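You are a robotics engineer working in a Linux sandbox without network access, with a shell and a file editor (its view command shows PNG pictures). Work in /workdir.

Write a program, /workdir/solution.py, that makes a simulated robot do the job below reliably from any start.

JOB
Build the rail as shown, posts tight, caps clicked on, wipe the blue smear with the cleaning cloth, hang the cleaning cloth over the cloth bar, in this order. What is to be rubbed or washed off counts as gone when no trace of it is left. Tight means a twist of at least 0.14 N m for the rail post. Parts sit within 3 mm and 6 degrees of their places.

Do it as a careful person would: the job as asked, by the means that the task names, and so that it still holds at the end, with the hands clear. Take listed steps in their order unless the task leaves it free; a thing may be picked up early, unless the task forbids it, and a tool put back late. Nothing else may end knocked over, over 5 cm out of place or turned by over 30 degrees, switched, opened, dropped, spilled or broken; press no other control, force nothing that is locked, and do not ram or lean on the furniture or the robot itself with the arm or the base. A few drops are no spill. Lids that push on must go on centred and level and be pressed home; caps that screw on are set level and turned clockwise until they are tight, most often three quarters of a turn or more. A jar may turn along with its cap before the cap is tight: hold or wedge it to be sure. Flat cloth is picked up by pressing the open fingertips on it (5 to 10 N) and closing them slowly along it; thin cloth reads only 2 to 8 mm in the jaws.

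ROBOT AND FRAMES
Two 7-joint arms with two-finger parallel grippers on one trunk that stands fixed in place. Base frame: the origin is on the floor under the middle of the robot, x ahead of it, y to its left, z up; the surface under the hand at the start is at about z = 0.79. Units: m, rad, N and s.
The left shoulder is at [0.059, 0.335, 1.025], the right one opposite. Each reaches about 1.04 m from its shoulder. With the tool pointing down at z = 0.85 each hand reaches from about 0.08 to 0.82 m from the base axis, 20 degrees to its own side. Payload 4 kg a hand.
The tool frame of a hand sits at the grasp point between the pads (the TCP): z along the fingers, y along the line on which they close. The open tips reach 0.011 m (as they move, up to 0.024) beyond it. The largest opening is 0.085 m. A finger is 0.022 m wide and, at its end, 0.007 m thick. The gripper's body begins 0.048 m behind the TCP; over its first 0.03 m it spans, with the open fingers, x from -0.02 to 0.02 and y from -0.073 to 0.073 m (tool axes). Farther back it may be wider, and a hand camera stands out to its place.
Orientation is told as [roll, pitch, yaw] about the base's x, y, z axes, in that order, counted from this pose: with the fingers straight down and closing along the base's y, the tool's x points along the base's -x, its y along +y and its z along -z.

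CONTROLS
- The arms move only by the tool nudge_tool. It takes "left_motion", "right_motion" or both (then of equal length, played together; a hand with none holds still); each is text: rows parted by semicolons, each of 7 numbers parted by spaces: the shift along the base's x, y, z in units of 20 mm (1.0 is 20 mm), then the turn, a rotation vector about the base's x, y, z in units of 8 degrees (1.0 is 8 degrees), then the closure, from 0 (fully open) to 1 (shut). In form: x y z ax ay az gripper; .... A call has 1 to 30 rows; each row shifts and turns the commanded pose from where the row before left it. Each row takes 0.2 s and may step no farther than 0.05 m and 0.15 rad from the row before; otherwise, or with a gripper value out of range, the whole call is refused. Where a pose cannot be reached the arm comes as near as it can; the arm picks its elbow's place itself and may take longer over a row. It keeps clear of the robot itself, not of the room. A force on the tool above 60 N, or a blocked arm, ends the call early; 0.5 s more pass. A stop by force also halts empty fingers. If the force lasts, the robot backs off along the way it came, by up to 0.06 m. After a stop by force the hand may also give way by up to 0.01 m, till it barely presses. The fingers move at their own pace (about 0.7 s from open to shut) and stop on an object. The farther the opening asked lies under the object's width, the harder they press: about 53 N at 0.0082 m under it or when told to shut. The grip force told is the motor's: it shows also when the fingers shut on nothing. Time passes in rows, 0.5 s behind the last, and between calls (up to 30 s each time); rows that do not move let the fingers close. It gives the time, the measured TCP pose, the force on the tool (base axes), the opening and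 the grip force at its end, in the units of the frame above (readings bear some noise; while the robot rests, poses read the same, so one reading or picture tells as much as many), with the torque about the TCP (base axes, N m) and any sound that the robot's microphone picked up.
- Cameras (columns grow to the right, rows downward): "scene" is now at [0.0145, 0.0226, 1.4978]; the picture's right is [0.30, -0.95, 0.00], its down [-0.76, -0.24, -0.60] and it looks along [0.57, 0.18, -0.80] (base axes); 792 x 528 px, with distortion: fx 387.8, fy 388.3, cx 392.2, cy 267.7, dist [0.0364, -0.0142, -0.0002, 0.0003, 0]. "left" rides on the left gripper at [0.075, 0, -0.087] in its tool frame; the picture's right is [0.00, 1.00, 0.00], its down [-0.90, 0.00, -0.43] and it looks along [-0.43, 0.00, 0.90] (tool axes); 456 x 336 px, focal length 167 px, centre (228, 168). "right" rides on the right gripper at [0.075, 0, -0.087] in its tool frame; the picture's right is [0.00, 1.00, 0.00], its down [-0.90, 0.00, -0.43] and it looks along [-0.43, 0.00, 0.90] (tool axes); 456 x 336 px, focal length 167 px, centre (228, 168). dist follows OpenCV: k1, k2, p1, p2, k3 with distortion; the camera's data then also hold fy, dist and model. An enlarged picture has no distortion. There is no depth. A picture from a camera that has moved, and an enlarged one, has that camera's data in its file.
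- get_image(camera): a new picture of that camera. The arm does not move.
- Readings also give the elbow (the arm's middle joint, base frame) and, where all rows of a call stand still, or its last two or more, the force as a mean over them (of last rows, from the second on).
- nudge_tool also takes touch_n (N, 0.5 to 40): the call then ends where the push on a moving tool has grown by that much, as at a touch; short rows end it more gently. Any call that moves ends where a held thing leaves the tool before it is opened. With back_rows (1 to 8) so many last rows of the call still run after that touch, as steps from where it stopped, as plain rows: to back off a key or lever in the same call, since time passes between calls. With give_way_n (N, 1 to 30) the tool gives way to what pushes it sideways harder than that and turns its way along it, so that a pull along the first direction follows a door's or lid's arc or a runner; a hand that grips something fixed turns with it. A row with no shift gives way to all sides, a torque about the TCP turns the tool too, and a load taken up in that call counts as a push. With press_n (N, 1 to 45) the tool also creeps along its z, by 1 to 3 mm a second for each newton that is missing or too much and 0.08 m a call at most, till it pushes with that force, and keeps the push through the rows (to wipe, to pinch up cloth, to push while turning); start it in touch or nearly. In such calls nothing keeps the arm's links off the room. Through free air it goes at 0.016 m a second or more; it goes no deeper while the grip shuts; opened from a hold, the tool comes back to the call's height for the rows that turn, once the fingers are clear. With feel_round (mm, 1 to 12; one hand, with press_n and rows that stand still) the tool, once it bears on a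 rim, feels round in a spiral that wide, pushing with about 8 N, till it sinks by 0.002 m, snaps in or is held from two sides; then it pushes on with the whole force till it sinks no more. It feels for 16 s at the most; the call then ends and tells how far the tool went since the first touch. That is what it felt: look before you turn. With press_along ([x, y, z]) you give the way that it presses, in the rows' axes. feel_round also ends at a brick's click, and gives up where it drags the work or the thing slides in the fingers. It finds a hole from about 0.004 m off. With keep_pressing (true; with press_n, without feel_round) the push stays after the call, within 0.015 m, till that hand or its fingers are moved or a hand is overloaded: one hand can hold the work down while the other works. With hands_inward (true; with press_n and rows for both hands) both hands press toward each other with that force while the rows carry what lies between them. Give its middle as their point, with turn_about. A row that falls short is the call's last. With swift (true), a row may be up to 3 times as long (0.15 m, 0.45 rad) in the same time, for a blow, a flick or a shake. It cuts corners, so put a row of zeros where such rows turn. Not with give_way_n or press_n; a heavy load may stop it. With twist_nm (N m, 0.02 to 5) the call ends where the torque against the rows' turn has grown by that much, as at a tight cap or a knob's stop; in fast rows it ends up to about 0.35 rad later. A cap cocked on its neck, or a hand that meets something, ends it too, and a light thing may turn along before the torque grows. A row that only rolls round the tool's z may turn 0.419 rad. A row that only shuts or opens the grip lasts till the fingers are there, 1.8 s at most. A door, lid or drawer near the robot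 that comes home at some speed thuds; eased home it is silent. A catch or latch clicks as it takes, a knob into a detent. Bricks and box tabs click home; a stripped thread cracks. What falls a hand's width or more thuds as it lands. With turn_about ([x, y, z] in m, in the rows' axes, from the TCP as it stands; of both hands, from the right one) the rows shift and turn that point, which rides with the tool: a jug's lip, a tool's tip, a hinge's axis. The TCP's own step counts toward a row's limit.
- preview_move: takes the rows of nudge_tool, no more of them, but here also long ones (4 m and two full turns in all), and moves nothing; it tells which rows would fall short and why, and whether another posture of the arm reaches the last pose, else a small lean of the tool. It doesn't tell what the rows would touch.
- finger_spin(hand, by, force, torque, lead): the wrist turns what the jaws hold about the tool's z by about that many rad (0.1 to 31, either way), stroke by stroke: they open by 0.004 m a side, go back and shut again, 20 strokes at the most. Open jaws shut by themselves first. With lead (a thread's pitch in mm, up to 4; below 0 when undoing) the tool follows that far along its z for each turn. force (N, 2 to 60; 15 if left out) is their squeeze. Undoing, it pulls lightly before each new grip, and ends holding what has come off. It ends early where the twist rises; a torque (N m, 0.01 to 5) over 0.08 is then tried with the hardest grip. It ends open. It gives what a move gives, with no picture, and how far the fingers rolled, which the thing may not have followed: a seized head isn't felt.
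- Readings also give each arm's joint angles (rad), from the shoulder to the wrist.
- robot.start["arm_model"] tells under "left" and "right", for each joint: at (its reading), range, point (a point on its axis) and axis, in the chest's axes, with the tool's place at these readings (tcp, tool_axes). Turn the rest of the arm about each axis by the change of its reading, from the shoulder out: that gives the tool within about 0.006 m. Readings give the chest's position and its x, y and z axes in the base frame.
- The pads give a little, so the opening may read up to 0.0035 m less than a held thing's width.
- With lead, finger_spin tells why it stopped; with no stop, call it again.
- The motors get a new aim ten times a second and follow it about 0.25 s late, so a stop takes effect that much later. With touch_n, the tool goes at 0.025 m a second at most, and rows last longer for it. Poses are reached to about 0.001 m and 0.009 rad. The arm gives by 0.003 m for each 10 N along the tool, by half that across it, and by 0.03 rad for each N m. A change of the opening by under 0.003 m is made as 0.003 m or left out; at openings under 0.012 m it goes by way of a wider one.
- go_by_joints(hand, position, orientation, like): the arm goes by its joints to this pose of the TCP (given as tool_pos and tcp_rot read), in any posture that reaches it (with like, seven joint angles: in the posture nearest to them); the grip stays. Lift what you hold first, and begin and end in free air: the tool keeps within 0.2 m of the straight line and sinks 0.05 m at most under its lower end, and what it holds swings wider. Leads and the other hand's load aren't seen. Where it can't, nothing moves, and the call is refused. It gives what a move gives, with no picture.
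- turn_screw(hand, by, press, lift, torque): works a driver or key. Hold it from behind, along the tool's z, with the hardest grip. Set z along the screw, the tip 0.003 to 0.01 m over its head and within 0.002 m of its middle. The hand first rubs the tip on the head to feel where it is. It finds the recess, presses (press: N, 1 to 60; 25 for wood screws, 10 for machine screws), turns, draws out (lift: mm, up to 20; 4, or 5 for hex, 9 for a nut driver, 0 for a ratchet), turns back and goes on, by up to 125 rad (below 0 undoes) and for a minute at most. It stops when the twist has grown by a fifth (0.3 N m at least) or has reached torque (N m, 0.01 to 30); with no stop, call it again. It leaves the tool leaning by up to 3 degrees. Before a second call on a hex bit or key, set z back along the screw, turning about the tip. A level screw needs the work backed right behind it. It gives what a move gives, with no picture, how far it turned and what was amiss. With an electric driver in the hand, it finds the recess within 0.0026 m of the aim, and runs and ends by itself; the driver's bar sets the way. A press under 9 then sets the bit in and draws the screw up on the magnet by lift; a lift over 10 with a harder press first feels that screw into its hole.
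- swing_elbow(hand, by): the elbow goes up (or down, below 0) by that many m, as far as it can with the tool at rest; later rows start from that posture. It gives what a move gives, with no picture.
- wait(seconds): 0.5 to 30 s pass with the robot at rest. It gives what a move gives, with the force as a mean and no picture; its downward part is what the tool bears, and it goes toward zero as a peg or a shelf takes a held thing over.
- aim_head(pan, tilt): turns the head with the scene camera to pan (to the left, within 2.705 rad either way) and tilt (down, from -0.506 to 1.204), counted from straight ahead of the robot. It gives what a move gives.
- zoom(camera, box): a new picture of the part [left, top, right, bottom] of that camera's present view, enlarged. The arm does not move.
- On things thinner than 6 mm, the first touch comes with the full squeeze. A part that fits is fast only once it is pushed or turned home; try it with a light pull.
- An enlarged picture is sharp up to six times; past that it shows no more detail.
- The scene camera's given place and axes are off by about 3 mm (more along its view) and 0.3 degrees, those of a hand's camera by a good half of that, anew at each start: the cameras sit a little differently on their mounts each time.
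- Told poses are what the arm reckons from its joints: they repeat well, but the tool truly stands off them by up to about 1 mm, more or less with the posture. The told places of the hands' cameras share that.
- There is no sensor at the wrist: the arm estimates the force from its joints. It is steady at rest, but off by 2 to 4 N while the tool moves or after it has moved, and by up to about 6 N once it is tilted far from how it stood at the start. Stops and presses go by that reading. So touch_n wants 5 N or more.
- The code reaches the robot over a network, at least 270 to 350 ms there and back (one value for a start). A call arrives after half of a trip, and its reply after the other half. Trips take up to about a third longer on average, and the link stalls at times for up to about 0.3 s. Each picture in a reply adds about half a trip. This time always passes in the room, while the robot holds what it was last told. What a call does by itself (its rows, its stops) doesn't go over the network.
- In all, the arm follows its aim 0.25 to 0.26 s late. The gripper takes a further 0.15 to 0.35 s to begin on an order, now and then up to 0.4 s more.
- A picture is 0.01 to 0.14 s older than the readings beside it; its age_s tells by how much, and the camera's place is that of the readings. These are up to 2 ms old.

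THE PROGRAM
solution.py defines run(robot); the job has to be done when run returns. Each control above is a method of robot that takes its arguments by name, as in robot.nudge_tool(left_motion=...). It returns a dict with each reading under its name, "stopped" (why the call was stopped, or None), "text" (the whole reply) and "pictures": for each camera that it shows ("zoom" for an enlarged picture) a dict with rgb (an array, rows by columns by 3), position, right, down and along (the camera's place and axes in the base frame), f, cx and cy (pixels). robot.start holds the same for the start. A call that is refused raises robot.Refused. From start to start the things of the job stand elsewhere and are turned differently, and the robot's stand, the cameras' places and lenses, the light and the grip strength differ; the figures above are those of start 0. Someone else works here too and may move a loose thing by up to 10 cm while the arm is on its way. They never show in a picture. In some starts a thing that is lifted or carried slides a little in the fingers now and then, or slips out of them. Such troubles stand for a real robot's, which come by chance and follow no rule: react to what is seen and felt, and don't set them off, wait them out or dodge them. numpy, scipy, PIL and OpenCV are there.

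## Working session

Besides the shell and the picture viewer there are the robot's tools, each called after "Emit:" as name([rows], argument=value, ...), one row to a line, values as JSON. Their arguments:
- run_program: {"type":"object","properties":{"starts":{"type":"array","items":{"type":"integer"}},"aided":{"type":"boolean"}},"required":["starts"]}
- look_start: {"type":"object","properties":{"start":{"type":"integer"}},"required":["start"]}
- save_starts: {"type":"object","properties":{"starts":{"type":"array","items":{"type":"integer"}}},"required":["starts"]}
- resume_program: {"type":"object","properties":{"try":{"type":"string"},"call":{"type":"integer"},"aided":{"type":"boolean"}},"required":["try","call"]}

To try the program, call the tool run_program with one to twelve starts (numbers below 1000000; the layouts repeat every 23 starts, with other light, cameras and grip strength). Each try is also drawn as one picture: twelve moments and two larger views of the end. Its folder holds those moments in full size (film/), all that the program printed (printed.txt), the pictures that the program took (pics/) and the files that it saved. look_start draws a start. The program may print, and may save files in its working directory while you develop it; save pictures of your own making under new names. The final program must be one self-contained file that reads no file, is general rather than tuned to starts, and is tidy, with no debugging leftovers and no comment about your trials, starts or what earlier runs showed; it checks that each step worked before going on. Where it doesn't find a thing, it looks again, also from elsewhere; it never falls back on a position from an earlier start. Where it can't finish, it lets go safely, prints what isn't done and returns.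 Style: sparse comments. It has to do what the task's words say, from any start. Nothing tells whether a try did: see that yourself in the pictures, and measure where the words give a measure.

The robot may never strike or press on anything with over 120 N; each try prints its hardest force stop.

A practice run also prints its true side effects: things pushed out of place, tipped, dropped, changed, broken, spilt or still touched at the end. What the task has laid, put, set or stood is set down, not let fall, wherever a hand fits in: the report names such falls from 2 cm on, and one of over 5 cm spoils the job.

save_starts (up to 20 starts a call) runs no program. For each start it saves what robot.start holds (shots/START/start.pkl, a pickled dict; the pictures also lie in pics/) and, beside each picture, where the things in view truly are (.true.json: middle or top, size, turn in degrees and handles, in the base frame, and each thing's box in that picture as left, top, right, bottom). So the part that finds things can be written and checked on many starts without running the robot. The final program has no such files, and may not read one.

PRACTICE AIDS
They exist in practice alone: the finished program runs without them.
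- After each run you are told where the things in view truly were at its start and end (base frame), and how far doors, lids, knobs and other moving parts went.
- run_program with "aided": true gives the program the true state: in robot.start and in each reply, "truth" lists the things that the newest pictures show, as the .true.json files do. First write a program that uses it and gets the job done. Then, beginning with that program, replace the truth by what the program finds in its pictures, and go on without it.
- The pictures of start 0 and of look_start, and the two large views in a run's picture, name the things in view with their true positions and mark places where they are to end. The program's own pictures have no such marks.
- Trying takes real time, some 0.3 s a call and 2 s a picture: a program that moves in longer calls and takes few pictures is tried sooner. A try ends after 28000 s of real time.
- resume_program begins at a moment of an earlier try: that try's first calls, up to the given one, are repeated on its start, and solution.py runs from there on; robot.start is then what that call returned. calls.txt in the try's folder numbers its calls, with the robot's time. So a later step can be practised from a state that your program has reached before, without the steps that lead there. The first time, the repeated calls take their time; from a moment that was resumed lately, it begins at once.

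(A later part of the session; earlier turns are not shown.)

```bash
cd /workdir && cat src/3_search.py src/4_robot.py
```

```text
# ---------------------------------------------------------------- searching the counter

CELL = 0.002
WORKTOP = ((0.16, 0.76), (-0.48, 0.8))


def plan_grid(area, z):
    xs, ys = (np.arange(low, high, CELL) for low, high in area)
    return np.stack(np.broadcast_arrays(xs[:, None], ys[None], z), -1)


def plan_view(view, grid, blockers=()):
    """The picture as seen from above on a level grid, and where it shows that grid."""
    seen = view.shows(grid[1::3, 1::3], blockers).astype(np.uint8)
    seen = cv2.resize(seen, grid.shape[1::-1], interpolation=cv2.INTER_NEAREST)
    return view.read(view.tone, grid), ndimage.binary_erosion(seen, iterations=2, border_value=1)


def edge_field(views, grid, blockers):
    """Direction of the edges on a grid as a doubled angle, largest on a clear edge."""
    total, count = np.zeros(grid.shape[:2], np.complex64), 0.2
    for view in views:
        image, seen = plan_view(view, grid, blockers)
        if seen.any():
            field = ((cv2.Scharr(image, -1, 0, 1) + 1j * cv2.Scharr(image, -1, 1, 0)) ** 2).sum(-1)
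            size = np.abs(field)
            total -= seen * field / (ndimage.maximum_filter(size, 3) + 16 * np.percentile(size[seen], 30) + 1)
        count = count + seen
    return ndimage.gaussian_filter((total / count).astype(np.complex64), 0.7)


def peaks(score, count):
    rows, columns = np.nonzero((score == ndimage.maximum_filter(score, 15)) & (score > 0))
    order = np.argsort(-score[rows, columns])[:count]
    return list(zip(rows[order], columns[order]))


def search(loops, z, views, count, blockers=(), turns=(-np.pi, 0), area=WORKTOP, before=()):
    """The level poses at height z at which the loops lie best on edges, leaving out the edges seen before."""
    size = max(np.linalg.norm(loop[:, :2], axis=1).max() for loop in loops)
    grid = plan_grid([(low - size, high + size) for low, high in area], z + loops[0][0, 2])
    field = edge_field(views, grid, blockers) - edge_field(before, grid, blockers)
    padded = [fft.next_fast_len(n) for n in field.shape]
    spectrum = fft.fft2(field, padded)
    points, weights = [], []
    for loop in loops:
        corners = np.append(loop[:, 0] + 1j * loop[:, 1], loop[0, 0] + 1j * loop[0, 1]) / CELL
        at = np.linspace(0, len(loop), 960, endpoint=False)
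        points.append(np.interp(at, np.arange(len(corners)), corners))
        weights.append(np.exp(2j * np.angle(np.diff(corners)))[at.astype(int)])
    points, weights = np.concatenate(points), np.concatenate(weights)
    margin = int(size / CELL)
    inner = np.s_[margin:field.shape[0] - margin, margin:field.shape[1] - margin]
    best, best_angle = np.zeros((2,) + field[inner].shape)
    for angle in np.arange(turns[0], turns[1] + 1e-6, 2 * CELL / size):
        template, placed = np.zeros(padded, np.complex64), np.round(points * np.exp(1j * angle))
        np.add.at(template, (placed.real.astype(int), placed.imag.astype(int)), weights * np.exp(2j * angle))
        score = fft.ifft2(spectrum * fft.fft2(template).conj()).real[inner] / len(weights)
        best_angle[score > best] = angle
        best = np.maximum(best, score)
    return [frame(at_height(grid[inner][k], z), turn(best_angle[k] * Z)) for k in peaks(best, count)]


def standing_posts(views, count, blockers):
    """Places from which two upright edges rise, a post's width apart, to a round top."""
    top = COUNTER + BOARD_THICK / 2 + POST_BODY
    grid = plan_grid(WORKTOP, top)
    places, total = grid[..., 0] + 1j * grid[..., 1], 0
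    for view in views:
        field = edge_field([view], grid, blockers)
        field, nadir = np.dstack([field.real, field.imag]), view.eye[0] + 1j * view.eye[1]
        outward = np.exp(1j * np.angle(places - nadir))
        samples = [(places + POST_RADIUS * way, 1j * way) for way in np.exp(2j * np.pi * np.arange(12) / 12)]
        for z, side in itertools.product(np.linspace(COUNTER + 0.02, top, 8), (-1j, 1j)):
            shrink = (view.eye[2] - top) / (view.eye[2] - z)
            samples.append((nadir + (places + side * outward * POST_RADIUS - nadir) * shrink, outward))
        for place, way in samples:
            cell = (place - places[0, 0]) / CELL
            found = lookup(field, np.dstack([cell.imag, cell.real]))
            total = total + ((found[..., 0] - 1j * found[..., 1]) * way ** 2).real
    return [frame(grid[k] - POST_BODY * Z) for k in peaks(total, count)]


def dark_spots(views, count, blockers):
    """Places where something of a cap's size is darker than what surrounds it."""
    grid = plan_grid(WORKTOP, COUNTER + 0.013)
    total, seen_by = 0, 1.0
    for view in views:
        image, seen = plan_view(view, grid, blockers)
        light = np.log(image.mean(-1))
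        soft = cv2.GaussianBlur(light, (0, 0), 1.5)
        ring = np.sort([np.roll(soft, np.round(p[:2] / CELL).astype(int), (0, 1)) for p in circle(0.024, count=12)], 0)
        total = total + seen * np.clip(ring[1] - cv2.GaussianBlur(light, (0, 0), 3), -0.1, 0.3)
        seen_by = seen_by + seen
    return [frame(grid[k]) for k in peaks(cv2.GaussianBlur(total / seen_by, (0, 0), 1.5) - 0.02, count)]


def clutter(view, grid, blockers):
    """Low boxes round the things on a grid that stand out from the counter by their colour."""
    coloured = True
    for height in (0.003, 0.028):
        image, seen = plan_view(view, grid + height * Z, blockers)
        tone = cv2.GaussianBlur(2 * np.log(image), (0, 0), 1)
        coloured &= seen & (np.ptp(tone - np.median(tone, (0, 1)), axis=2) > 0.25)
    labels, count = ndimage.label(ndimage.binary_opening(coloured, iterations=3))
    outlines = [cv2.minAreaRect(grid[labels == k + 1][:, :2].astype(np.float32)) for k in range(count)]
    return [slab(*size, 0, 0.036).moved(frame((*middle, COUNTER), turn(np.radians(angle) * Z)))
            for middle, size, angle in outlines]


def guesses(shape, views, blockers, before):
    """Poses at which the views may show a thing of this shape."""
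    rest = COUNTER + BOARD_THICK
    if shape is CAP:
        return dark_spots(views, 14, blockers)
    if shape is POST:
        streaks = [np.array([(0, y, 0), (POST_BODY, y, 0)]) for y in np.linspace(-POST_RADIUS, POST_RADIUS, 7)]
        fallen = search(streaks, rest + 0.016, views, 3, blockers, before=before)
        return standing_posts(views, 5, blockers) + [pose @ frame(axes=turn(np.pi / 2 * Y)) for pose in fallen]
    if shape is BAR:
        eyes = [loop for loop, side in BAR.rims if side > 0]
        cradled, lying = (search(eyes + [rectangle(0.352, 2 * BAR_RADIUS, 0)], rest + height, views, 3, blockers)
                          for height in (0.016, 0.003))
        return [pose for pair in zip(cradled, lying) for pose in pair]
    return search([rectangle(0.26, TRAY_WIDTH, TRAY_HEIGHT)], rest, views, 5, blockers)


def slants(shape, pose, eye):
    """Poses of a long lying thing that look alike from one eye, with either end higher or lower."""
    half = shape.solids[0].half.max() * (Z if shape is POST else X)
    ends = apply(pose, [shape.middle - half, shape.middle + half])
    for rises in itertools.product((-0.009, 0, 0.009, 0.018), repeat=2):
        a, b = ends + (eye - ends) * (rises / (eye - ends)[:, 2])[:, None]
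        axes = turn(swing(ends[1] - ends[0], b - a)) @ pose[:3, :3]
        yield frame((a + b) / 2 - axes @ shape.middle, axes)


def recognise(shape, guess, views, blockers=()):
    """The best fit of a loose thing near a rough pose; a cap is tried every way up, a long thing at several slants."""
    tilt = {BAR: (0.2, 0.02, 0.02), TRAY: (0.05, 0.02, 0.02), POST: (0.03, 0.03, 0), CAP: (0.08, 0.08, 0)}[shape]

    def fitted(pose, doubt, tilt=tilt, model=shape):
        return fit(model, pose, views, (doubt,) * 3 + tilt, frame(apply(pose, shape.middle), pose[:3, :3]), blockers)

    def right_way_round(pose, mark):
        ways = [fitted(way, 0.001) for way in (pose, pose @ frame(2 * shape.middle, turn(np.pi * X)))]
        return max(ways, key=lambda way: fitted(way.pose, 0.0005, (0, 0, 0), mark).evidence)

    if shape is CAP:
        leans = [0 * X] + [lean * level(k * np.pi / 3) for lean in (0.6, 1.4) for k in range(6)]
        fits = [fitted(frame(guess[:3, 3], turn(lean)), 0.004, (0.25, 0.25, 0)) for lean in leans]
        return right_way_round(max(fits, key=lambda found: found.evidence).pose, CAP_HOLE)
    fits = [fitted(guess, doubt) for doubt in (0.003, 0.005, 0.009)]
    has_fallen = shape is POST and guess[2, 2] < 0.5
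    if views and (has_fallen or shape is not POST and max(found.quality for found in fits) < 0.5):
        fits += [fitted(pose, 0.005) for pose in slants(shape, guess, views[0].eye)]
        fits.append(fitted(max(fits, key=lambda found: found.support).pose, 0.007))
    best = max(fits, key=lambda found: found.quality + found.support)
    return right_way_round(best.pose, POST_PIN) if has_fallen else best


# ---------------------------------------------------------------- the robot

class Setback(Exception):
    """A step did not go as planned and has to be taken up afresh."""


class Stuck(Setback):
    """A setback that is unlikely to pass."""


def persist(step, is_done, recover, tries):
    """Repeat a step till it is done, recovering from setbacks; raise the last of them if it never is."""
    reason = "it took too many tries"
    while tries > 0 and not is_done():
        tries -= 1
        try:
            step()
        except Setback as setback:
            reason, tries = str(setback), tries // 2 if isinstance(setback, Stuck) else tries
            with suppress(Setback):
                recover()
    if not is_done():
        raise Setback(reason)


def attitude(facing, lean=0.0):
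    """Tool axes with the camera's side turned to `facing`, and the wrist leaning away from that side."""
    return turn(facing * Z) @ turn(-lean * Y) @ np.diag([1.0, -1.0, -1.0])


def bearing_from(side, point):
    return heading(np.asarray(point) - SHOULDER[side])


def posture(side, pose):
    """Stretch, forearm twist, wrist bend and tool roll of the elbow-up arm at a tool pose."""
    reach = apply(pose, -WRIST * Z) - SHOULDER[side]
    stretch, along = np.linalg.norm(reach), unit(reach)
    elbow_axis = unit(np.cross(Z, along))
    cosine = np.clip((UPPER_ARM ** 2 + stretch ** 2 - FOREARM ** 2) / (2 * UPPER_ARM * stretch), -1, 1)
    forearm = unit(reach - UPPER_ARM * (cosine * along + np.sqrt(1 - cosine ** 2) * np.cross(along, elbow_axis)))
    hinge = unit(np.cross(forearm, pose[:3, 2]))
    roll = np.arctan2(pose[:3, 0] @ hinge, -pose[:3, 1] @ hinge)
    return stretch, angle_between(hinge, elbow_axis), angle_between(forearm, pose[:3, 2]), roll


def strain(side, pose):
    """0 where the arm is at ease, 1 where one of its joints comes near its limit."""
    stretch, twist, bend, roll = posture(side, pose)
    return max(0.0, (stretch - 0.62) / 0.095, (0.36 - stretch) / 0.09, (twist - 1.2) / 0.9, (bend - 1.6) / 0.35,
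               (0.7 - bend) / 0.45, (abs(roll) - 1.7) / 1.15) ** 2


def route(side, waypoints, step, first_roll=None):
    """Poses along the waypoints, turning the way that keeps the last joint inside its range."""
    keys = []
    for pose in waypoints:
        tilt = swing(-Z, pose[:3, 2])
        roll = posture(side, pose)[3] if keys or first_roll is None else first_roll
        about = bearing_from(side, apply(pose, -WRIST * Z)) + roll
        keys.append(np.array([*pose[:3, 3], *tilt, about + wrap(heading(turn(-tilt) @ pose[:3, 0]) - about)]))
    poses = waypoints[:1]
    for a, b in zip(keys, keys[1:]):
        count = int(max(np.linalg.norm((b - a)[:3]) / step, np.linalg.norm((b - a)[3:]) / 0.12)) + 1
        poses += [frame(key[:3], turn(key[3:6]) @ attitude(key[6])) for key in np.linspace(a, b, count + 1)[1:]]
    return poses


class Hand:
    def __init__(self, rig, side):
        self.rig, self.side = rig, side
        self.closure = 0.0
        self.part = self.hold = None

    def reading(self, name):
        return np.asarray(self.rig.state[f"{self.side}_{name}"], float)

    @property
    def pose(self):
        axes = Rotation.from_euler("xyz", self.reading("tcp_rot")).as_matrix() @ TOOL_DOWN
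        return frame(self.reading("tool_pos"), axes)

    @property
    def opening(self):
        return float(np.clip(self.reading("width"), 0, FULL_OPENING))

    def solids(self):
        tool, elbow, shoulder = self.pose, self.reading("elbow"), SHOULDER[self.side]
        arm = [rod(shoulder - 0.3 * Z, shoulder + 0.05 * Z, 0.06), rod(elbow, apply(tool, -WRIST * Z), 0.055),
               rod(shoulder, elbow + 0.05 * unit(elbow - shoulder), 0.07)]
        return arm + [s.moved(tool) for s in finger_solids(self.opening) + hand_solids(self.opening)]

    def upright(self, position, roll=0.0, lean=0.0):
        return frame(position, attitude(bearing_from(self.side, position) + roll, lean))

    def route(self, waypoints, step):
        roll = self.reading("joint angles")[6] * (-1 if self.side == "left" else 1)
        return route(self.side, [self.pose] + list(waypoints), step, roll)

    def has_slipped(self):
        return self.part is not None and abs(self.opening - self.part.how.width) > 0.0035

    def nudge(self, steps, **options):
        """Play (shift, turn) steps; tells whether they ended at the touch asked for."""
        # A post that slides down to its pin stops no call, so it goes in short ones.
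        size = 3 if self.part and self.part.shape is POST and not options else 30
        for k in range(0, len(steps), size):
            rows = [[*np.divide(shift, 0.02), *np.degrees(twist) / 8, self.closure] for shift, twist in steps[k:k + size]]
            motion = "; ".join(" ".join(f"{value:.5f}" for value in row) for row in rows)
            stopped = self.rig.call("nudge_tool", **{f"{self.side}_motion": motion}, **options)["stopped"]
            if self.has_slipped():
                raise Setback(f"the {self.part.shape.name} has slipped")
            if stopped and ("as was asked" in stopped or "feel_round" in options):
                return True
            if stopped:
                raise Setback(stopped)
        return False

    def follow(self, *waypoints, step=0.03, **options):
        poses = self.route(waypoints, step)
        steps = [(b[:3, 3] - a[:3, 3], rotvec(b[:3, :3] @ a[:3, :3].T)) for a, b in zip(poses, poses[1:])]
        return self.nudge(steps, **options)

    def move(self, *waypoints, step=0.03):
        self.follow(*waypoints, step=step)
        for allowed in (0.003, 0.008):
            miss = inverse(self.pose) @ waypoints[-1]
            if np.linalg.norm(miss[:3, 3]) + 0.1 * np.linalg.norm(rotvec(miss[:3, :3])) < allowed:
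                return
            self.follow(waypoints[-1], step=0.01)
        raise Setback(f"the {self.side} hand did not get where it was sent")

    def shift(self, by, step=0.01, **options):
        count = int(np.linalg.norm(by) / step) + 1
        return self.nudge([(np.divide(by, count), 0 * Z)] * count, **options)

    def stand(self, rows=1, **options):
        self.nudge([(0 * Z, 0 * Z)] * rows, **options)

    def settle(self, goal, points=(0 * Z,)):
        """Trim the pose till the given points of the tool stand over the places that the goal gives them."""
        for allowed in np.linspace(0.0003, 0.0006, 7):
            miss = apply(goal, points) - apply(self.pose, points)
            twist = rotvec(goal[:3, :3] @ self.pose[:3, :3].T)
            if np.abs(miss * (1, 1, 0.3)).max() < allowed and np.linalg.norm(twist) < 0.015:
                return
            if len(points) == 1 and np.linalg.norm(twist) < 0.01:
                twist = 0 * Z
            lever = self.pose[:3, :3] @ np.mean(points, 0)
            self.nudge([(0.7 * (miss.mean(0) - np.cross(twist, lever)), 0.7 * twist)])

    def open_to(self, opening):
        closure = float(np.clip(1 - opening / FULL_OPENING, 0, 1))
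        if closure != self.closure:
            self.closure = closure
            self.stand()


class Rig:
    """The robot: its latest readings, its hands and its cameras."""

    def __init__(self, robot):
        self.robot, self.state, self.snaps = robot, dict(robot.start), 0
        self.hands = {side: Hand(self, side) for side in SHOULDER}
        self.lenses, self.mounts, self.corrections = {}, {}, {}
        for camera in ("scene", "left", "right"):
            self.corrections[camera] = np.eye(4)
            self.learn(camera)

    def call(self, name, **arguments):
        try:
            reply = getattr(self.robot, name)(**arguments)
        except self.robot.Refused as refusal:
            raise Setback(f"{name} was refused: {refusal}") from None
        self.state.update(reply)
        self.snaps += any("heard" in line and ("snap" in line or "click" in line) for line in reply["text"].split("\n"))
        return reply

    def carrier(self, camera):
        return self.hands[camera].pose if camera in self.hands else np.eye(4)

    def learn(self, camera):
        self.lenses[camera] = View(self.call("get_image", camera=camera)["pictures"][camera], np.eye(4), ())
        self.mounts[camera] = inverse(self.carrier(camera)) @ self.lenses[camera].told

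    def aim_head(self, pan, tilt):
        self.call("aim_head", pan=pan, tilt=tilt)
        self.learn("scene")

    def look(self, camera, point, radius):
        """A list with an enlarged view of the space round a point, or an empty one where the camera can't see it."""
        lens, pose = self.lenses[camera], self.carrier(camera) @ self.mounts[camera]
        blockers = [solid for hand in self.hands.values() for solid in hand.solids()]
        local = apply(inverse(pose), point)
        if local[2] < 0.03:
            return []
        size = np.array(lens.rgb.shape[1::-1], float)
        centre = lens.centre + lens.f * local[:2] / local[2]
        if (centre < 0).any() or (centre > size).any():
            return []
        half = size * np.clip(lens.f[1] * radius * np.linalg.norm(local) / local[2] ** 2 / size[1], 1 / 12, 1 / 2)
        centre = np.clip(centre, half, size - half)
        corners = np.clip([centre - half, centre + half], 0, size).ravel().tolist()
        return [View(self.call("zoom", camera=camera, box=corners)["pictures"]["zoom"], self.corrections[camera], blockers)]

    def watch(self, camera, shape, pose):
        return [view for point, radius in shape.sights for view in self.look(camera, apply(pose, point), radius)]
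```

```bash
cd /workdir && cat src/5_planning.py src/6_place.py
```

```text
# ---------------------------------------------------------------- planning

@dataclass
class Handling:
    shape: Shape
    width: float        # between the pads
    squeeze: float      # the opening to ask for
    axis: np.ndarray    # the jaws close across it
    spots: list         # (point, cost) of the places to grip
    depth: float        # how far the tips reach past the spot
    play: tuple         # how far it may shift and turn in the jaws, in tool axes
    mouths: list        # the points that have to meet its seat
    entry: float        # how far it slides onto the seat


HANDLING = {how.shape: how for how in (
    Handling(TRAY, TRAY_WIDTH, TRAY_WIDTH - 0.004, X, [((x, 0, 0.014), 25 * abs(x)) for x in np.linspace(-0.09, 0.09, 7)],
             0.0055, (0.003, 0.0005, 0.002, 0.01, 0.03, 0.005), [-0.13 * X, 0.13 * X], FOOT_THICK - RECESS_FLOOR),
    Handling(POST, 2 * POST_RADIUS, 0.0, Z, [(0.16 * Z, 0.0), (0.135 * Z, 0.1)],
             0.01, (0.002, 0.0005, 0.003, 0.005, 0.03, 0.005), [0 * Z], 0.009),
    Handling(BAR, 2 * BAR_RADIUS, 0.0, X, [(x * X, 60 * abs(x)) for x in np.linspace(-0.04, 0.04, 5)],
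             0.012, (0.003, 0.0005, 0.002, 0.05, 0.02, 0.004), [(x, 0, -0.006) for x in STUDS], 0.023),
    Handling(CAP, 2 * CAP_RADIUS, 0.0, Z, [(0 * Z, 0.0)],
             0.0055, (0.002, 0.0005, 0.002, 0.02, 0.08, 0.02), [-CAP_HEIGHT / 2 * Z], 0.009))}
CAP_BY_FACES = replace(HANDLING[CAP], width=CAP_HEIGHT, axis=Y)
POST_BY_PIN = replace(HANDLING[POST], width=2 * PIN_RADIUS, play=(0.003, 0.0005, 0.005, 0.005, 0.12, 0.005))
LEANS = (0.0, 0.2, 0.4, 0.6, 0.8, 0.95, -0.3, -0.55)
FACINGS = np.arange(24) * np.pi / 12
JAW_PLAY = 0.016
LOOK_HEIGHT = 1.09


def clearance(obstacles, points):
    middle = (points.min(0) + points.max(0)) / 2
    reach = np.linalg.norm(points.max(0) - middle) + 0.03
    return min([0.03] + [s.distance(points).min() for s in obstacles if s.distance(middle) < reach])


def crowding(obstacles, pose, opening):
    """A cost for how little the hand may be off sideways before it meets something."""
    points = apply(pose, hand_points(round(opening, 3)))
    gap = clearance(obstacles, points)
    if gap > 0.01 or gap < 0.0012:
        return 0.0 if gap > 0.01 else np.inf
    for slack, cost in ((0.009, 0.0), (0.004, 0.7), (0.0015, 2.0)):
        if all(clearance(obstacles, points + slack * way) > 0.0012 for way in (X, -X, Y, -Y)):
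            return cost
    return np.inf


def cheapest(options, *extras, enough=np.inf):
    """The (cost, option) with the least cost once the extras, which are slow to work out, are added."""
    best = (np.inf, None)
    for cost, option in sorted(options, key=lambda pair: pair[0]):
        if cost >= best[0] or enough <= 0:
            break
        for extra in extras:
            cost += extra(option) if cost < best[0] else 0
        enough -= cost < np.inf
        if cost < best[0]:
            best = (cost, option)
    return best


def effort(side, *poses, limit=1.0):
    """A cost for working at these tool poses; infinite where the arm can't."""
    worst = max(strain(side, pose) for pose in poses)
    return np.inf if worst > limit else 1.5 * worst + 0.1 * abs(posture(side, poses[0])[3])


def tilt_of(pose):
    return angle_between(pose[:3, 2], Z)


def backed_off(shape, grip):
    return shifted(grip, -grip[:3, 2] * (0.07 if shape is POST else 0.05))


def grips(how, pose):
    """(cost, tool pose) for closing the jaws level across a part."""
    axis = pose[:3, :3] @ how.axis
    if abs(axis[2]) > 0.99:
        facings = [(facing, 0.0) for facing in FACINGS]
    else:
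        skews = (0.0, -0.3, 0.3) if how.shape is CAP else (0.0,)
        facings = [(heading(axis) + half + skew, 3 * abs(skew)) for half in (0, np.pi) for skew in skews]
    bites = list(itertools.product((1, 0.65, 0.3), (0, -0.005, 0.005) if how.shape is CAP else (0,)))
    for (facing, skew_cost), lean, (spot, spot_cost) in itertools.product(facings, LEANS, how.spots):
        axes = attitude(facing, lean)
        for share, aside in bites:
            position = apply(pose, spot) + axes @ (aside, 0, share * how.depth - tip_reach(how.width))
            yield skew_cost + spot_cost + abs(lean) + 3 * (1 - share) + 600 * abs(aside), frame(position, axes)


def twins(shape, pose):
    """The poses in which a part looks the same."""
    if shape is BAR:
        return [pose @ frame(axes=turn(np.pi * axis)) for axis in (0 * X, X, Y, Z)]
    return [pose @ frame(axes=turn(angle * Z)) for angle in ((0, np.pi) if shape is TRAY else FACINGS)]


def nearest_twin(shape, pose, like):
    if shape in (POST, CAP):
        return frame(pose[:3, 3], turn(swing(like[:3, 2], pose[:3, 2])) @ like[:3, :3])
    return max(twins(shape, pose), key=lambda twin: np.trace(twin[:3, :3].T @ like[:3, :3]))


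def centred(how, hold):
    """A part's pose in the tool once the jaws have centred it and laid its axis along the pads."""
    axis, pads = hold[:3, :3] @ how.axis, frame(0.012 * Z)
    hold = pads @ frame(axes=turn(swing(axis, axis * (1, 0, 1)))) @ inverse(pads) @ hold
    return shifted(hold, -apply(hold, how.shape.middle)[1] * Y)


def plan_release(side, how, grip, hold, goals, obstacles, limit=0.9):
    """The (cost, tool pose) that best brings a part, held so in the tool, to one of the (cost, pose) goals."""
    roll = posture(side, grip)[3]
    releases = [(cost, goal @ inverse(hold)) for cost, goal in goals]
    return cheapest([(cost, release) for cost, release in releases if release[2, 2] < 0.1],
                    lambda release: effort(side, release, shifted(release, 0.045 * Z), limit=limit),
                    lambda release: 0.15 * abs(posture(side, release)[3] - roll),
                    lambda release: crowding(obstacles, release, how.width + JAW_PLAY))


def plan_grip(side, how, pose, goals_for, obstacles):
    """The tool pose of the best grip on a part; goals_for tells where it may go in a given hold."""
    opening = how.width + JAW_PLAY

    def delivery(grip):
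        hold = inverse(grip) @ pose
        if clearance(how.shape.at(hold), hand_points(round(opening, 3))) < 0.002:
            return np.inf
        return plan_release(side, how, grip, hold, goals_for(hold), obstacles)[0]

    def room(grip):
        cost = crowding(obstacles, grip, opening)
        if cost < np.inf:
            cost += crowding(obstacles, grip, how.width) + crowding(obstacles, backed_off(how.shape, grip), opening)
        return cost

    options = [(cost + effort(side, grip, backed_off(how.shape, grip)), grip) for cost, grip in grips(how, pose)]
    return cheapest(options, room, delivery, enough=40)[1]


def plan_route(hand, goal, obstacles, is_over_counter):
    """Waypoints that take a hand to a goal clear of the obstacles; a part is carried low, over the counter."""
    start, body = hand.pose, hand_points(round(hand.opening, 2))
    if hand.part:
        body = np.vstack([body] + [solid.surface(0.008) for solid in hand.part.shape.at(hand.hold)])
    ends = [(pose[:3, 3], clearance(obstacles, apply(pose, body))) for pose in (start, goal)]
    most_strain = max(1.15, strain(hand.side, start) + 0.1)

    def raised(pose, z):
        return shifted(pose, max(z - pose[2, 3], 0) * Z)

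    def cost(waypoints):
        path = np.array([pose[:3, 3] for pose in [start] + waypoints])
        legs = np.diff(path, axis=0)
        total = np.linalg.norm(legs, axis=1).sum() + 0.01 * len(waypoints)
        if hand.part:
            total += 25 * np.linalg.norm(legs[:, :2], axis=1) @ (path[:-1, 2] + legs[:, 2] / 2 - path[:, 2].min())
            total += sum(not is_over_counter(point) for point in path)
        return total

    def blocked(waypoints, margin):
        poses = hand.route(waypoints, 0.015)
        for k in np.argsort(np.arange(len(poses)) * 0.618 % 1):
            needed = min([margin] + [gap - 0.003 + 0.2 * apart(poses[k][:3, 3], end) for end, gap in ends])
            if clearance(obstacles, apply(poses[k], body)) < needed or strain(hand.side, poses[k]) > most_strain:
                return np.inf
        return 0.0

    options = [[goal]]
    for z in min(start[2, 3], goal[2, 3]) + np.array([0, 0.025, 0.06, 0.12, 0.18, 0.24, 0.3]):
        options.append([raised(start, z), raised(goal, z), goal])
        for radius, way in itertools.product((0.06, 0.11, 0.18), FACINGS[::3]):
            via = frame(at_height(goal[:3, 3] + radius * level(way), z), goal[:3, :3])
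            options.append([raised(start, z), via, raised(via, goal[2, 3]), raised(goal, z), goal])
            options.append([raised(start, z), shifted(raised(start, z), radius * level(way)), raised(goal, z), goal])
    options = [(cost(waypoints), waypoints) for waypoints in options]
    for margin in (0.016, 0.004):
        waypoints = cheapest(options, lambda option: blocked(option, margin))[1]
        if waypoints:
            return waypoints
    raise Setback(f"the {hand.side} hand finds no free way")


# ---------------------------------------------------------------- the workplace and what is known of it

SURE = 0.4
ON_THE_COUNTER = (0.004, 0.004, 0, 0, 0, 0.02)
ROUGHLY_FLAT = (0.005, 0.005, 0.005, 0.004, 0.004, 0.02)
CAMERA_DOUBT = np.array([0.002] * 3 + [0.004] * 3)


class Part:
    """A part of the rail: its seat on the foot, where it was last seen, and how far it is fitted."""

    def __init__(self, shape, seat):
        self.shape, self.seat, self.how = shape, frame(seat), HANDLING[shape]
        self.pose = None
        self.seated = self.fast = False
        self.offers = 0


class Workplace:
    def __init__(self, rig):
        self.rig, self.hand = rig, rig.hands["left"]
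        self.foot = self.board = self.basin = None
        self.fixtures, self.first_views = [], []
        self.unready, self.surveyed, self.rail_lost = ["right", "left"], False, False
        self.head_aims = itertools.cycle([(0.3, 0.93), (0.1, 1.0), (0.5, 0.85)])
        bar_z = FOOT_THICK + POST_BODY + BAR_RADIUS
        self.posts = [Part(POST, (-x, 0, FOOT_THICK)) for x in STUDS]
        self.bar = Part(BAR, bar_z * Z)
        caps = [Part(CAP, (-x, 0, bar_z + BAR_RADIUS + CAP_HEIGHT / 2)) for x in STUDS]
        self.parts = [Part(TRAY, RECESS_FLOOR * Z)] + self.posts + [self.bar] + caps

    # ---- the model

    def things(self, *but):
        """Solids of the foot and of the parts, in a hand or not."""
        solids = FOOT.at(self.foot)
        for part in self.parts:
            if part not in but and part.pose is not None:
                solids += part.shape.at(self.hand.pose @ self.hand.hold if part is self.hand.part else part.pose)
        return solids

    def obstacles(self, *but):
        if self.board is None:
            return []
        return self.fixtures + [s.moved(self.board) for s in BOARD.solids + BOARD_FITTINGS] + self.things(*but)

    def furnish(self):
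        self.fixtures = TRUNK + [s.moved(self.basin) for s in FURNITURE] + [s.moved(self.board) for s in BYSTANDERS]

    def is_over_counter(self, point, margin=0.04):
        top, basin = (s.moved(self.basin) for s in FURNITURE[:2])
        return top.distance(at_height(point, 0.65)) < -margin and basin.distance(at_height(point, COUNTER)) > margin / 4

    def set_foot(self, pose):
        for part in self.parts:
            if part.seated:
                part.pose = pose @ inverse(self.foot) @ part.pose
        self.foot = pose

    # ---- moving about

    def home(self, hand):
        return hand.upright(SHOULDER[hand.side] * (1, 0.95, 1) + (0.36, 0, 0.105))

    def travel(self, goal):
        hand = self.hand
        other = [solid for other in self.rig.hands.values() if other is not hand for solid in other.solids()]
        hand.move(*plan_route(hand, goal, self.obstacles(hand.part) + other, self.is_over_counter))
        if abs(np.cross(unit(apply(goal, -WRIST * Z) - SHOULDER[hand.side]), Z) @ (hand.reading("elbow") - SHOULDER[hand.side])) > 0.12:
            self.rig.call("swing_elbow", hand=hand.side, by=0.3)

    def park(self):
        """Take the working hand out of the way of the other one and of the head's view."""
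        hand = self.hand
        if hand.pose[2, 3] < 1.3:
            self.travel(self.home(hand))
            if hand.side == "right":
                hand.move(hand.upright(SHOULDER["right"] + (0.42, 0.015, 0.53), lean=1.3))

    def use(self, side):
        if side != self.hand.side:
            self.park()
            self.hand = self.rig.hands[side]
        if self.hand.pose[2, 3] > 1.3:
            self.hand.move(self.home(self.hand))
        return self.hand

    def use_for(self, point):
        """Go on with the working hand if it stands upright over this point with ease, else with the better one."""
        strains = {side: strain(side, hand.upright(point)) for side, hand in self.rig.hands.items()}
        return self.use(self.hand.side if strains[self.hand.side] < 0.3 else min(strains, key=strains.get))

    def get_ready(self):
        """Bring the next arm into the elbow-up posture, with the wrist in the middle of its range."""
        self.unready.reverse()
        hand = self.hand = self.rig.hands[self.unready[-1]]
        home = self.home(hand)
        hand.shift(max(home[2, 3] - hand.pose[2, 3], 0) * Z, step=0.03)
        self.rig.call("go_by_joints", hand=hand.side, position=home[:3, 3].tolist(), like=[0, 0.2, 0, 1.5, 0, 1.5, 0],
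                      orientation=Rotation.from_matrix(home[:3, :3] @ TOOL_DOWN).as_euler("xyz").tolist())
        self.park()
        self.unready.pop()

    def edge_home(self):
        self.hand.shift((self.home(self.hand) - self.hand.pose)[:3, 3] / 2, step=0.03)

    def look_afresh(self):
        pan, tilt = next(self.head_aims)
        self.rig.aim_head(pan, tilt)
        self.park()

    def prepare(self):
        persist(self.get_ready, lambda: not self.unready, self.edge_home, tries=8)
        persist(self.survey, lambda: self.surveyed, self.look_afresh, tries=5)
        self.take_stock()

    # ---- looking

    def wide_view(self):
        camera = self.rig.mounts["scene"]
        return self.rig.look("scene", apply(camera, Z), 2.0)

    def find_flat(self, shape, views, blockers=()):
        """The pose of the foot or the board on the counter; the fit leaves room for the head camera's errors."""
        rough = search([loop for loop, _ in shape.rims], COUNTER, views, 10, blockers)
        rough = [guess for guess in rough if self.is_over_counter(guess[:3, 3], 0.02)
                 and clearance(blockers, apply(guess, 0.9 * shape.solids[0].surface(0.03))) >= 0][:3]
        fits = [fit(shape, guess, self.rig.watch("scene", shape, guess), ROUGHLY_FLAT, None, blockers) for guess in rough]
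        fits = [found for found in fits if found.quality > SURE and found.support > 1.3 * SURE]
        if not fits:
            raise Setback(f"the {shape.name} is not to be seen")
        pose = max(fits, key=lambda found: found.evidence).pose
        return frame(at_height(pose[:3, 3], COUNTER), turn(heading(pose[:3, 0]) * Z))

    def find_basin(self, views):
        found = search([BASIN_OUTLINE], COUNTER, views, 1, turns=(-0.1, 0.1), area=((0.55, 1.1), (-0.5, 0.3)))
        if not found:
            raise Setback("the basin is not to be seen")
        self.basin = found[0]

    def true_up(self, side):
        """Correct a hand's camera by views of the foot from all round."""
        hand, views = self.use(side), []
        spot = apply(self.foot, -0.05 * np.sign(SHOULDER[side][1]) * X)
        for z, roll in ((1.03, -0.6), (0.92, -1.7), (0.92, 0.0), (0.92, 1.7), (1.03, 0.9)):
            self.travel(hand.upright(at_height(spot, z), roll))
            views += [view for x in (-0.09, 0.09) for view in self.rig.look(side, apply(self.foot, x * X), 0.11)]
        (foot,), quality = fit_camera([(FOOT, self.foot)], views, CAMERA_DOUBT, loose=True)
        if quality < 0.55:
            self.rig.corrections[side][:] = np.eye(4)
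            raise Setback(f"the {side} camera's views of the foot don't agree")
        self.foot = foot

    def survey(self):
        """Find the foot, the board and the basin, and true up the three cameras on them."""
        views = self.wide_view()
        self.find_basin(views)
        foot = self.find_flat(FOOT, views)
        self.foot, self.board = foot, self.find_flat(BOARD, views, FOOT.at(foot))
        for post, peg in zip(self.posts, PEGS):
            post.pose = self.board @ frame(at_height(peg, BOARD_THICK))
        self.furnish()
        for side in ("right", "left"):
            self.true_up(side)
        self.park()
        board = fit(BOARD, self.board, self.rig.watch("left", BOARD, self.board), ON_THE_COUNTER)
        if board.quality < 0.8 * SURE:
            raise Setback("the cameras don't agree on the parts board")
        self.board = board.pose
        known = [(FOOT, self.foot), (BOARD, self.board)]
        fit_camera(known, [view for thing in known for view in self.rig.watch("scene", *thing)], 2 * CAMERA_DOUBT)
        self.find_basin(views)
        self.furnish()
        self.surveyed = True

    def viewpoint(self, target, views, blockers):
        """A pose from which the working hand's camera sees a point from a new side."""
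        hand, options = self.hand, []
        offsets = [0 * X] + [radius * level(way) for radius in (0.08, 0.16, 0.24) for way in FACINGS[::2]]
        for offset, roll in itertools.product(offsets, (0.0, -0.8, 0.8, -1.6, 1.6)):
            pose = hand.upright(at_height(target + offset, LOOK_HEIGHT), roll)
            camera = pose @ self.rig.mounts[hand.side]
            right, down, depth = apply(inverse(camera), target)
            if abs(right) < 0.8 * depth and -0.7 * depth < down < 0.15 * depth:
                news = min([0.75] + [angle_between(camera[:3, 3] - target, view.eye - target) for view in views])
                way = apart(pose[:3, 3], hand.pose[:3, 3]) + 0.1 * angle_between(pose[:3, 0], hand.pose[:3, 0])
                options.append((effort(hand.side, pose) + way + 2 * depth - 2.5 * news, pose))

        def extra(pose):
            eye = (pose @ self.rig.mounts[hand.side])[:3, 3]
            hidden = any(solid.hides(eye, target, 0.008) for solid in blockers if solid.distance(target) > 0.02)
            return 3.0 * hidden + crowding(obstacles, pose, FULL_OPENING)

        obstacles = self.obstacles()
        pose = cheapest(options, extra)[1]
        if pose is None:
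            raise Setback("there is no place to look from")
        return pose

    def inspect(self, part, guess):
        """Look at a guessed pose from several sides, and take the part to be there if its shape fits."""
        shape, blockers = part.shape, self.things(part)
        middle = apply(guess, shape.middle)
        if apart(middle, SHOULDER[self.hand.side]) > 0.65:
            self.use_for(at_height(middle, LOOK_HEIGHT))
        views = self.rig.watch("scene", shape, guess)
        for _ in range(2):
            self.travel(self.viewpoint(middle, views, self.obstacles(part)))
            views += self.rig.watch(self.hand.side, shape, guess)
        found = recognise(shape, guess, views, blockers)
        if found.quality > SURE:
            part.pose = found.pose
        return found.quality > SURE

    def overview(self):
        rig, side = self.rig, self.hand.side
        below = apply(self.hand.pose, (0.02, 0, 0.3))
        views = [view for y in (-0.1, 0.42) for view in rig.look("scene", (self.basin[0, 3] - 0.33, y, COUNTER), 0.26)]
        return views + [view for y in (-0.13, 0.13) for view in rig.look(side, below + y * self.hand.pose[:3, 1], 0.18)]

    def candidates(self, part, views):
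        """Rough poses for a part over the counter and apart from the known things, the likeliest first."""
        shape, known = part.shape, self.things(part)
        poses = [pose for pose in guesses(shape, views, known, self.first_views)
                 if self.is_over_counter(apply(pose, shape.middle), -0.012)
                 and clearance(known, apply(pose, [shape.middle])) > -0.003]
        if shape in (TRAY, BAR):
            return poses
        fits = [recognise(shape, pose, views, known) if shape is POST else
                fit(shape, pose, views, (0.004, 0.004, 0.004, 0.3, 0.3, 0), blockers=known) for pose in poses]
        return [found.pose for found in sorted(fits, key=lambda found: -found.quality) if found.quality > 0.6 * SURE]

    def locate(self, part):
        """Measure a loose part where it was last seen; if it is gone, search from one place after another."""
        if part.pose is not None and self.inspect(part, part.pose):
            return
        part.pose, tried = None, []
        for spot in (self.board[:3, 3], apply(self.board, 0.25 * X), self.foot[:3, 3], apply(self.board, -0.12 * X)):
            hand = self.use_for(at_height(spot, 1.1))
            self.travel(hand.upright(at_height(spot, 1.1)))
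            views = self.overview()
            self.track_board(views)
            for guess in self.candidates(part, views)[:4]:
                if all(np.abs(guess - pose)[:3, 3].max() > 0.008 for pose in tried):
                    tried.append(guess)
                    if self.inspect(part, guess):
                        return
        raise Stuck(f"the {part.shape.name} is not to be found")

    def track_board(self, views):
        found = fit(BOARD, self.board, views, ON_THE_COUNTER, blockers=self.things())
        with suppress(Setback):
            self.board = found.pose if found.quality > SURE else self.find_flat(BOARD, views, FOOT.at(self.foot))

    def take_stock(self):
        views = self.overview()
        for part in self.parts:
            if part.pose is None:
                part.pose = next(iter(self.candidates(part, views)), None)
        self.first_views = views[:2]
        behind = apply(self.board, plan_grid(((-0.4, 0.12), (0.11, 0.4)), 0))
        for view in self.rig.look("scene", behind.mean((0, 1)), 0.2):
            self.fixtures += clutter(view, behind, self.things())

    def rail_shape(self):
        shape = FOOT
        for post in self.posts:
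            if post.fast:
                shape = shape.joined(POST, post.seat)
        return shape

    def rail_blockers(self):
        return self.things(*(post for post in self.posts if post.fast))[len(FOOT.solids):]

    def track_rail(self, near=None, views=()):
        """Measure the rail round a point with the working hand's camera, and with the head's where that isn't enough."""
        below = at_height(self.foot[:3, 3] if near is None else near, COUNTER + FOOT_THICK)
        if near is not None:
            views = [*views, *self.rig.look(self.hand.side, below, 0.08 if apart(below, self.foot[:3, 3]) > 0.1 else 0.2)]

        def measured(views):
            return fit(self.rail_shape(), self.foot, views, (0.003, 0.003, 0, 0, 0, 0.012), frame(below), self.rail_blockers())

        found = measured(views)
        if found.quality < 1.2 * SURE:
            found = measured([*views, *self.rig.watch("scene", FOOT, self.foot)])
        if found.quality < 0.8 * SURE:
            self.find_rail()
            raise Setback("the rail is not where it was")
        self.set_foot(found.pose)

    def find_rail(self):
        self.rail_lost = True
        self.set_foot(self.find_flat(FOOT, self.wide_view()))
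        self.rail_lost = False

    def measure_hold(self, at_seat=True):
        """Measure the part in the working hand, and its seat on the rail."""
        hand, shape = self.hand, self.hand.part.shape
        held, pads = hand.pose @ hand.hold, hand.pose @ frame(0.012 * Z)
        views = self.rig.watch(hand.side, shape, held) or self.rig.look(hand.side, apply(pads, 0.04 * X), 0.06)
        if at_seat:
            more = views if shape is CAP else self.rig.watch("scene", FOOT, self.foot) if shape is TRAY else []
            self.track_rail((self.foot @ hand.part.seat)[:3, 3], more)
        from_head = self.rig.watch("scene", shape, held)
        if at_seat and shape is BAR:
            rail_views = from_head + self.rig.watch("scene", FOOT, self.foot)
            fit_camera([(self.rail_shape(), self.foot)], rail_views, CAMERA_DOUBT / 2)
        near, far = (fit(shape, held, views + from_head, np.multiply(hand.part.how.play, (doubt, 1, doubt, 1, doubt, 1)),
                         pads, self.things(hand.part)) for doubt in (1, 3))
        found = far if far.quality > near.quality + 0.08 else near
        if found.quality < SURE:
            raise Setback(f"the {shape.name} is not seen well in the hand")
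        hand.hold = inverse(hand.pose) @ found.pose
```

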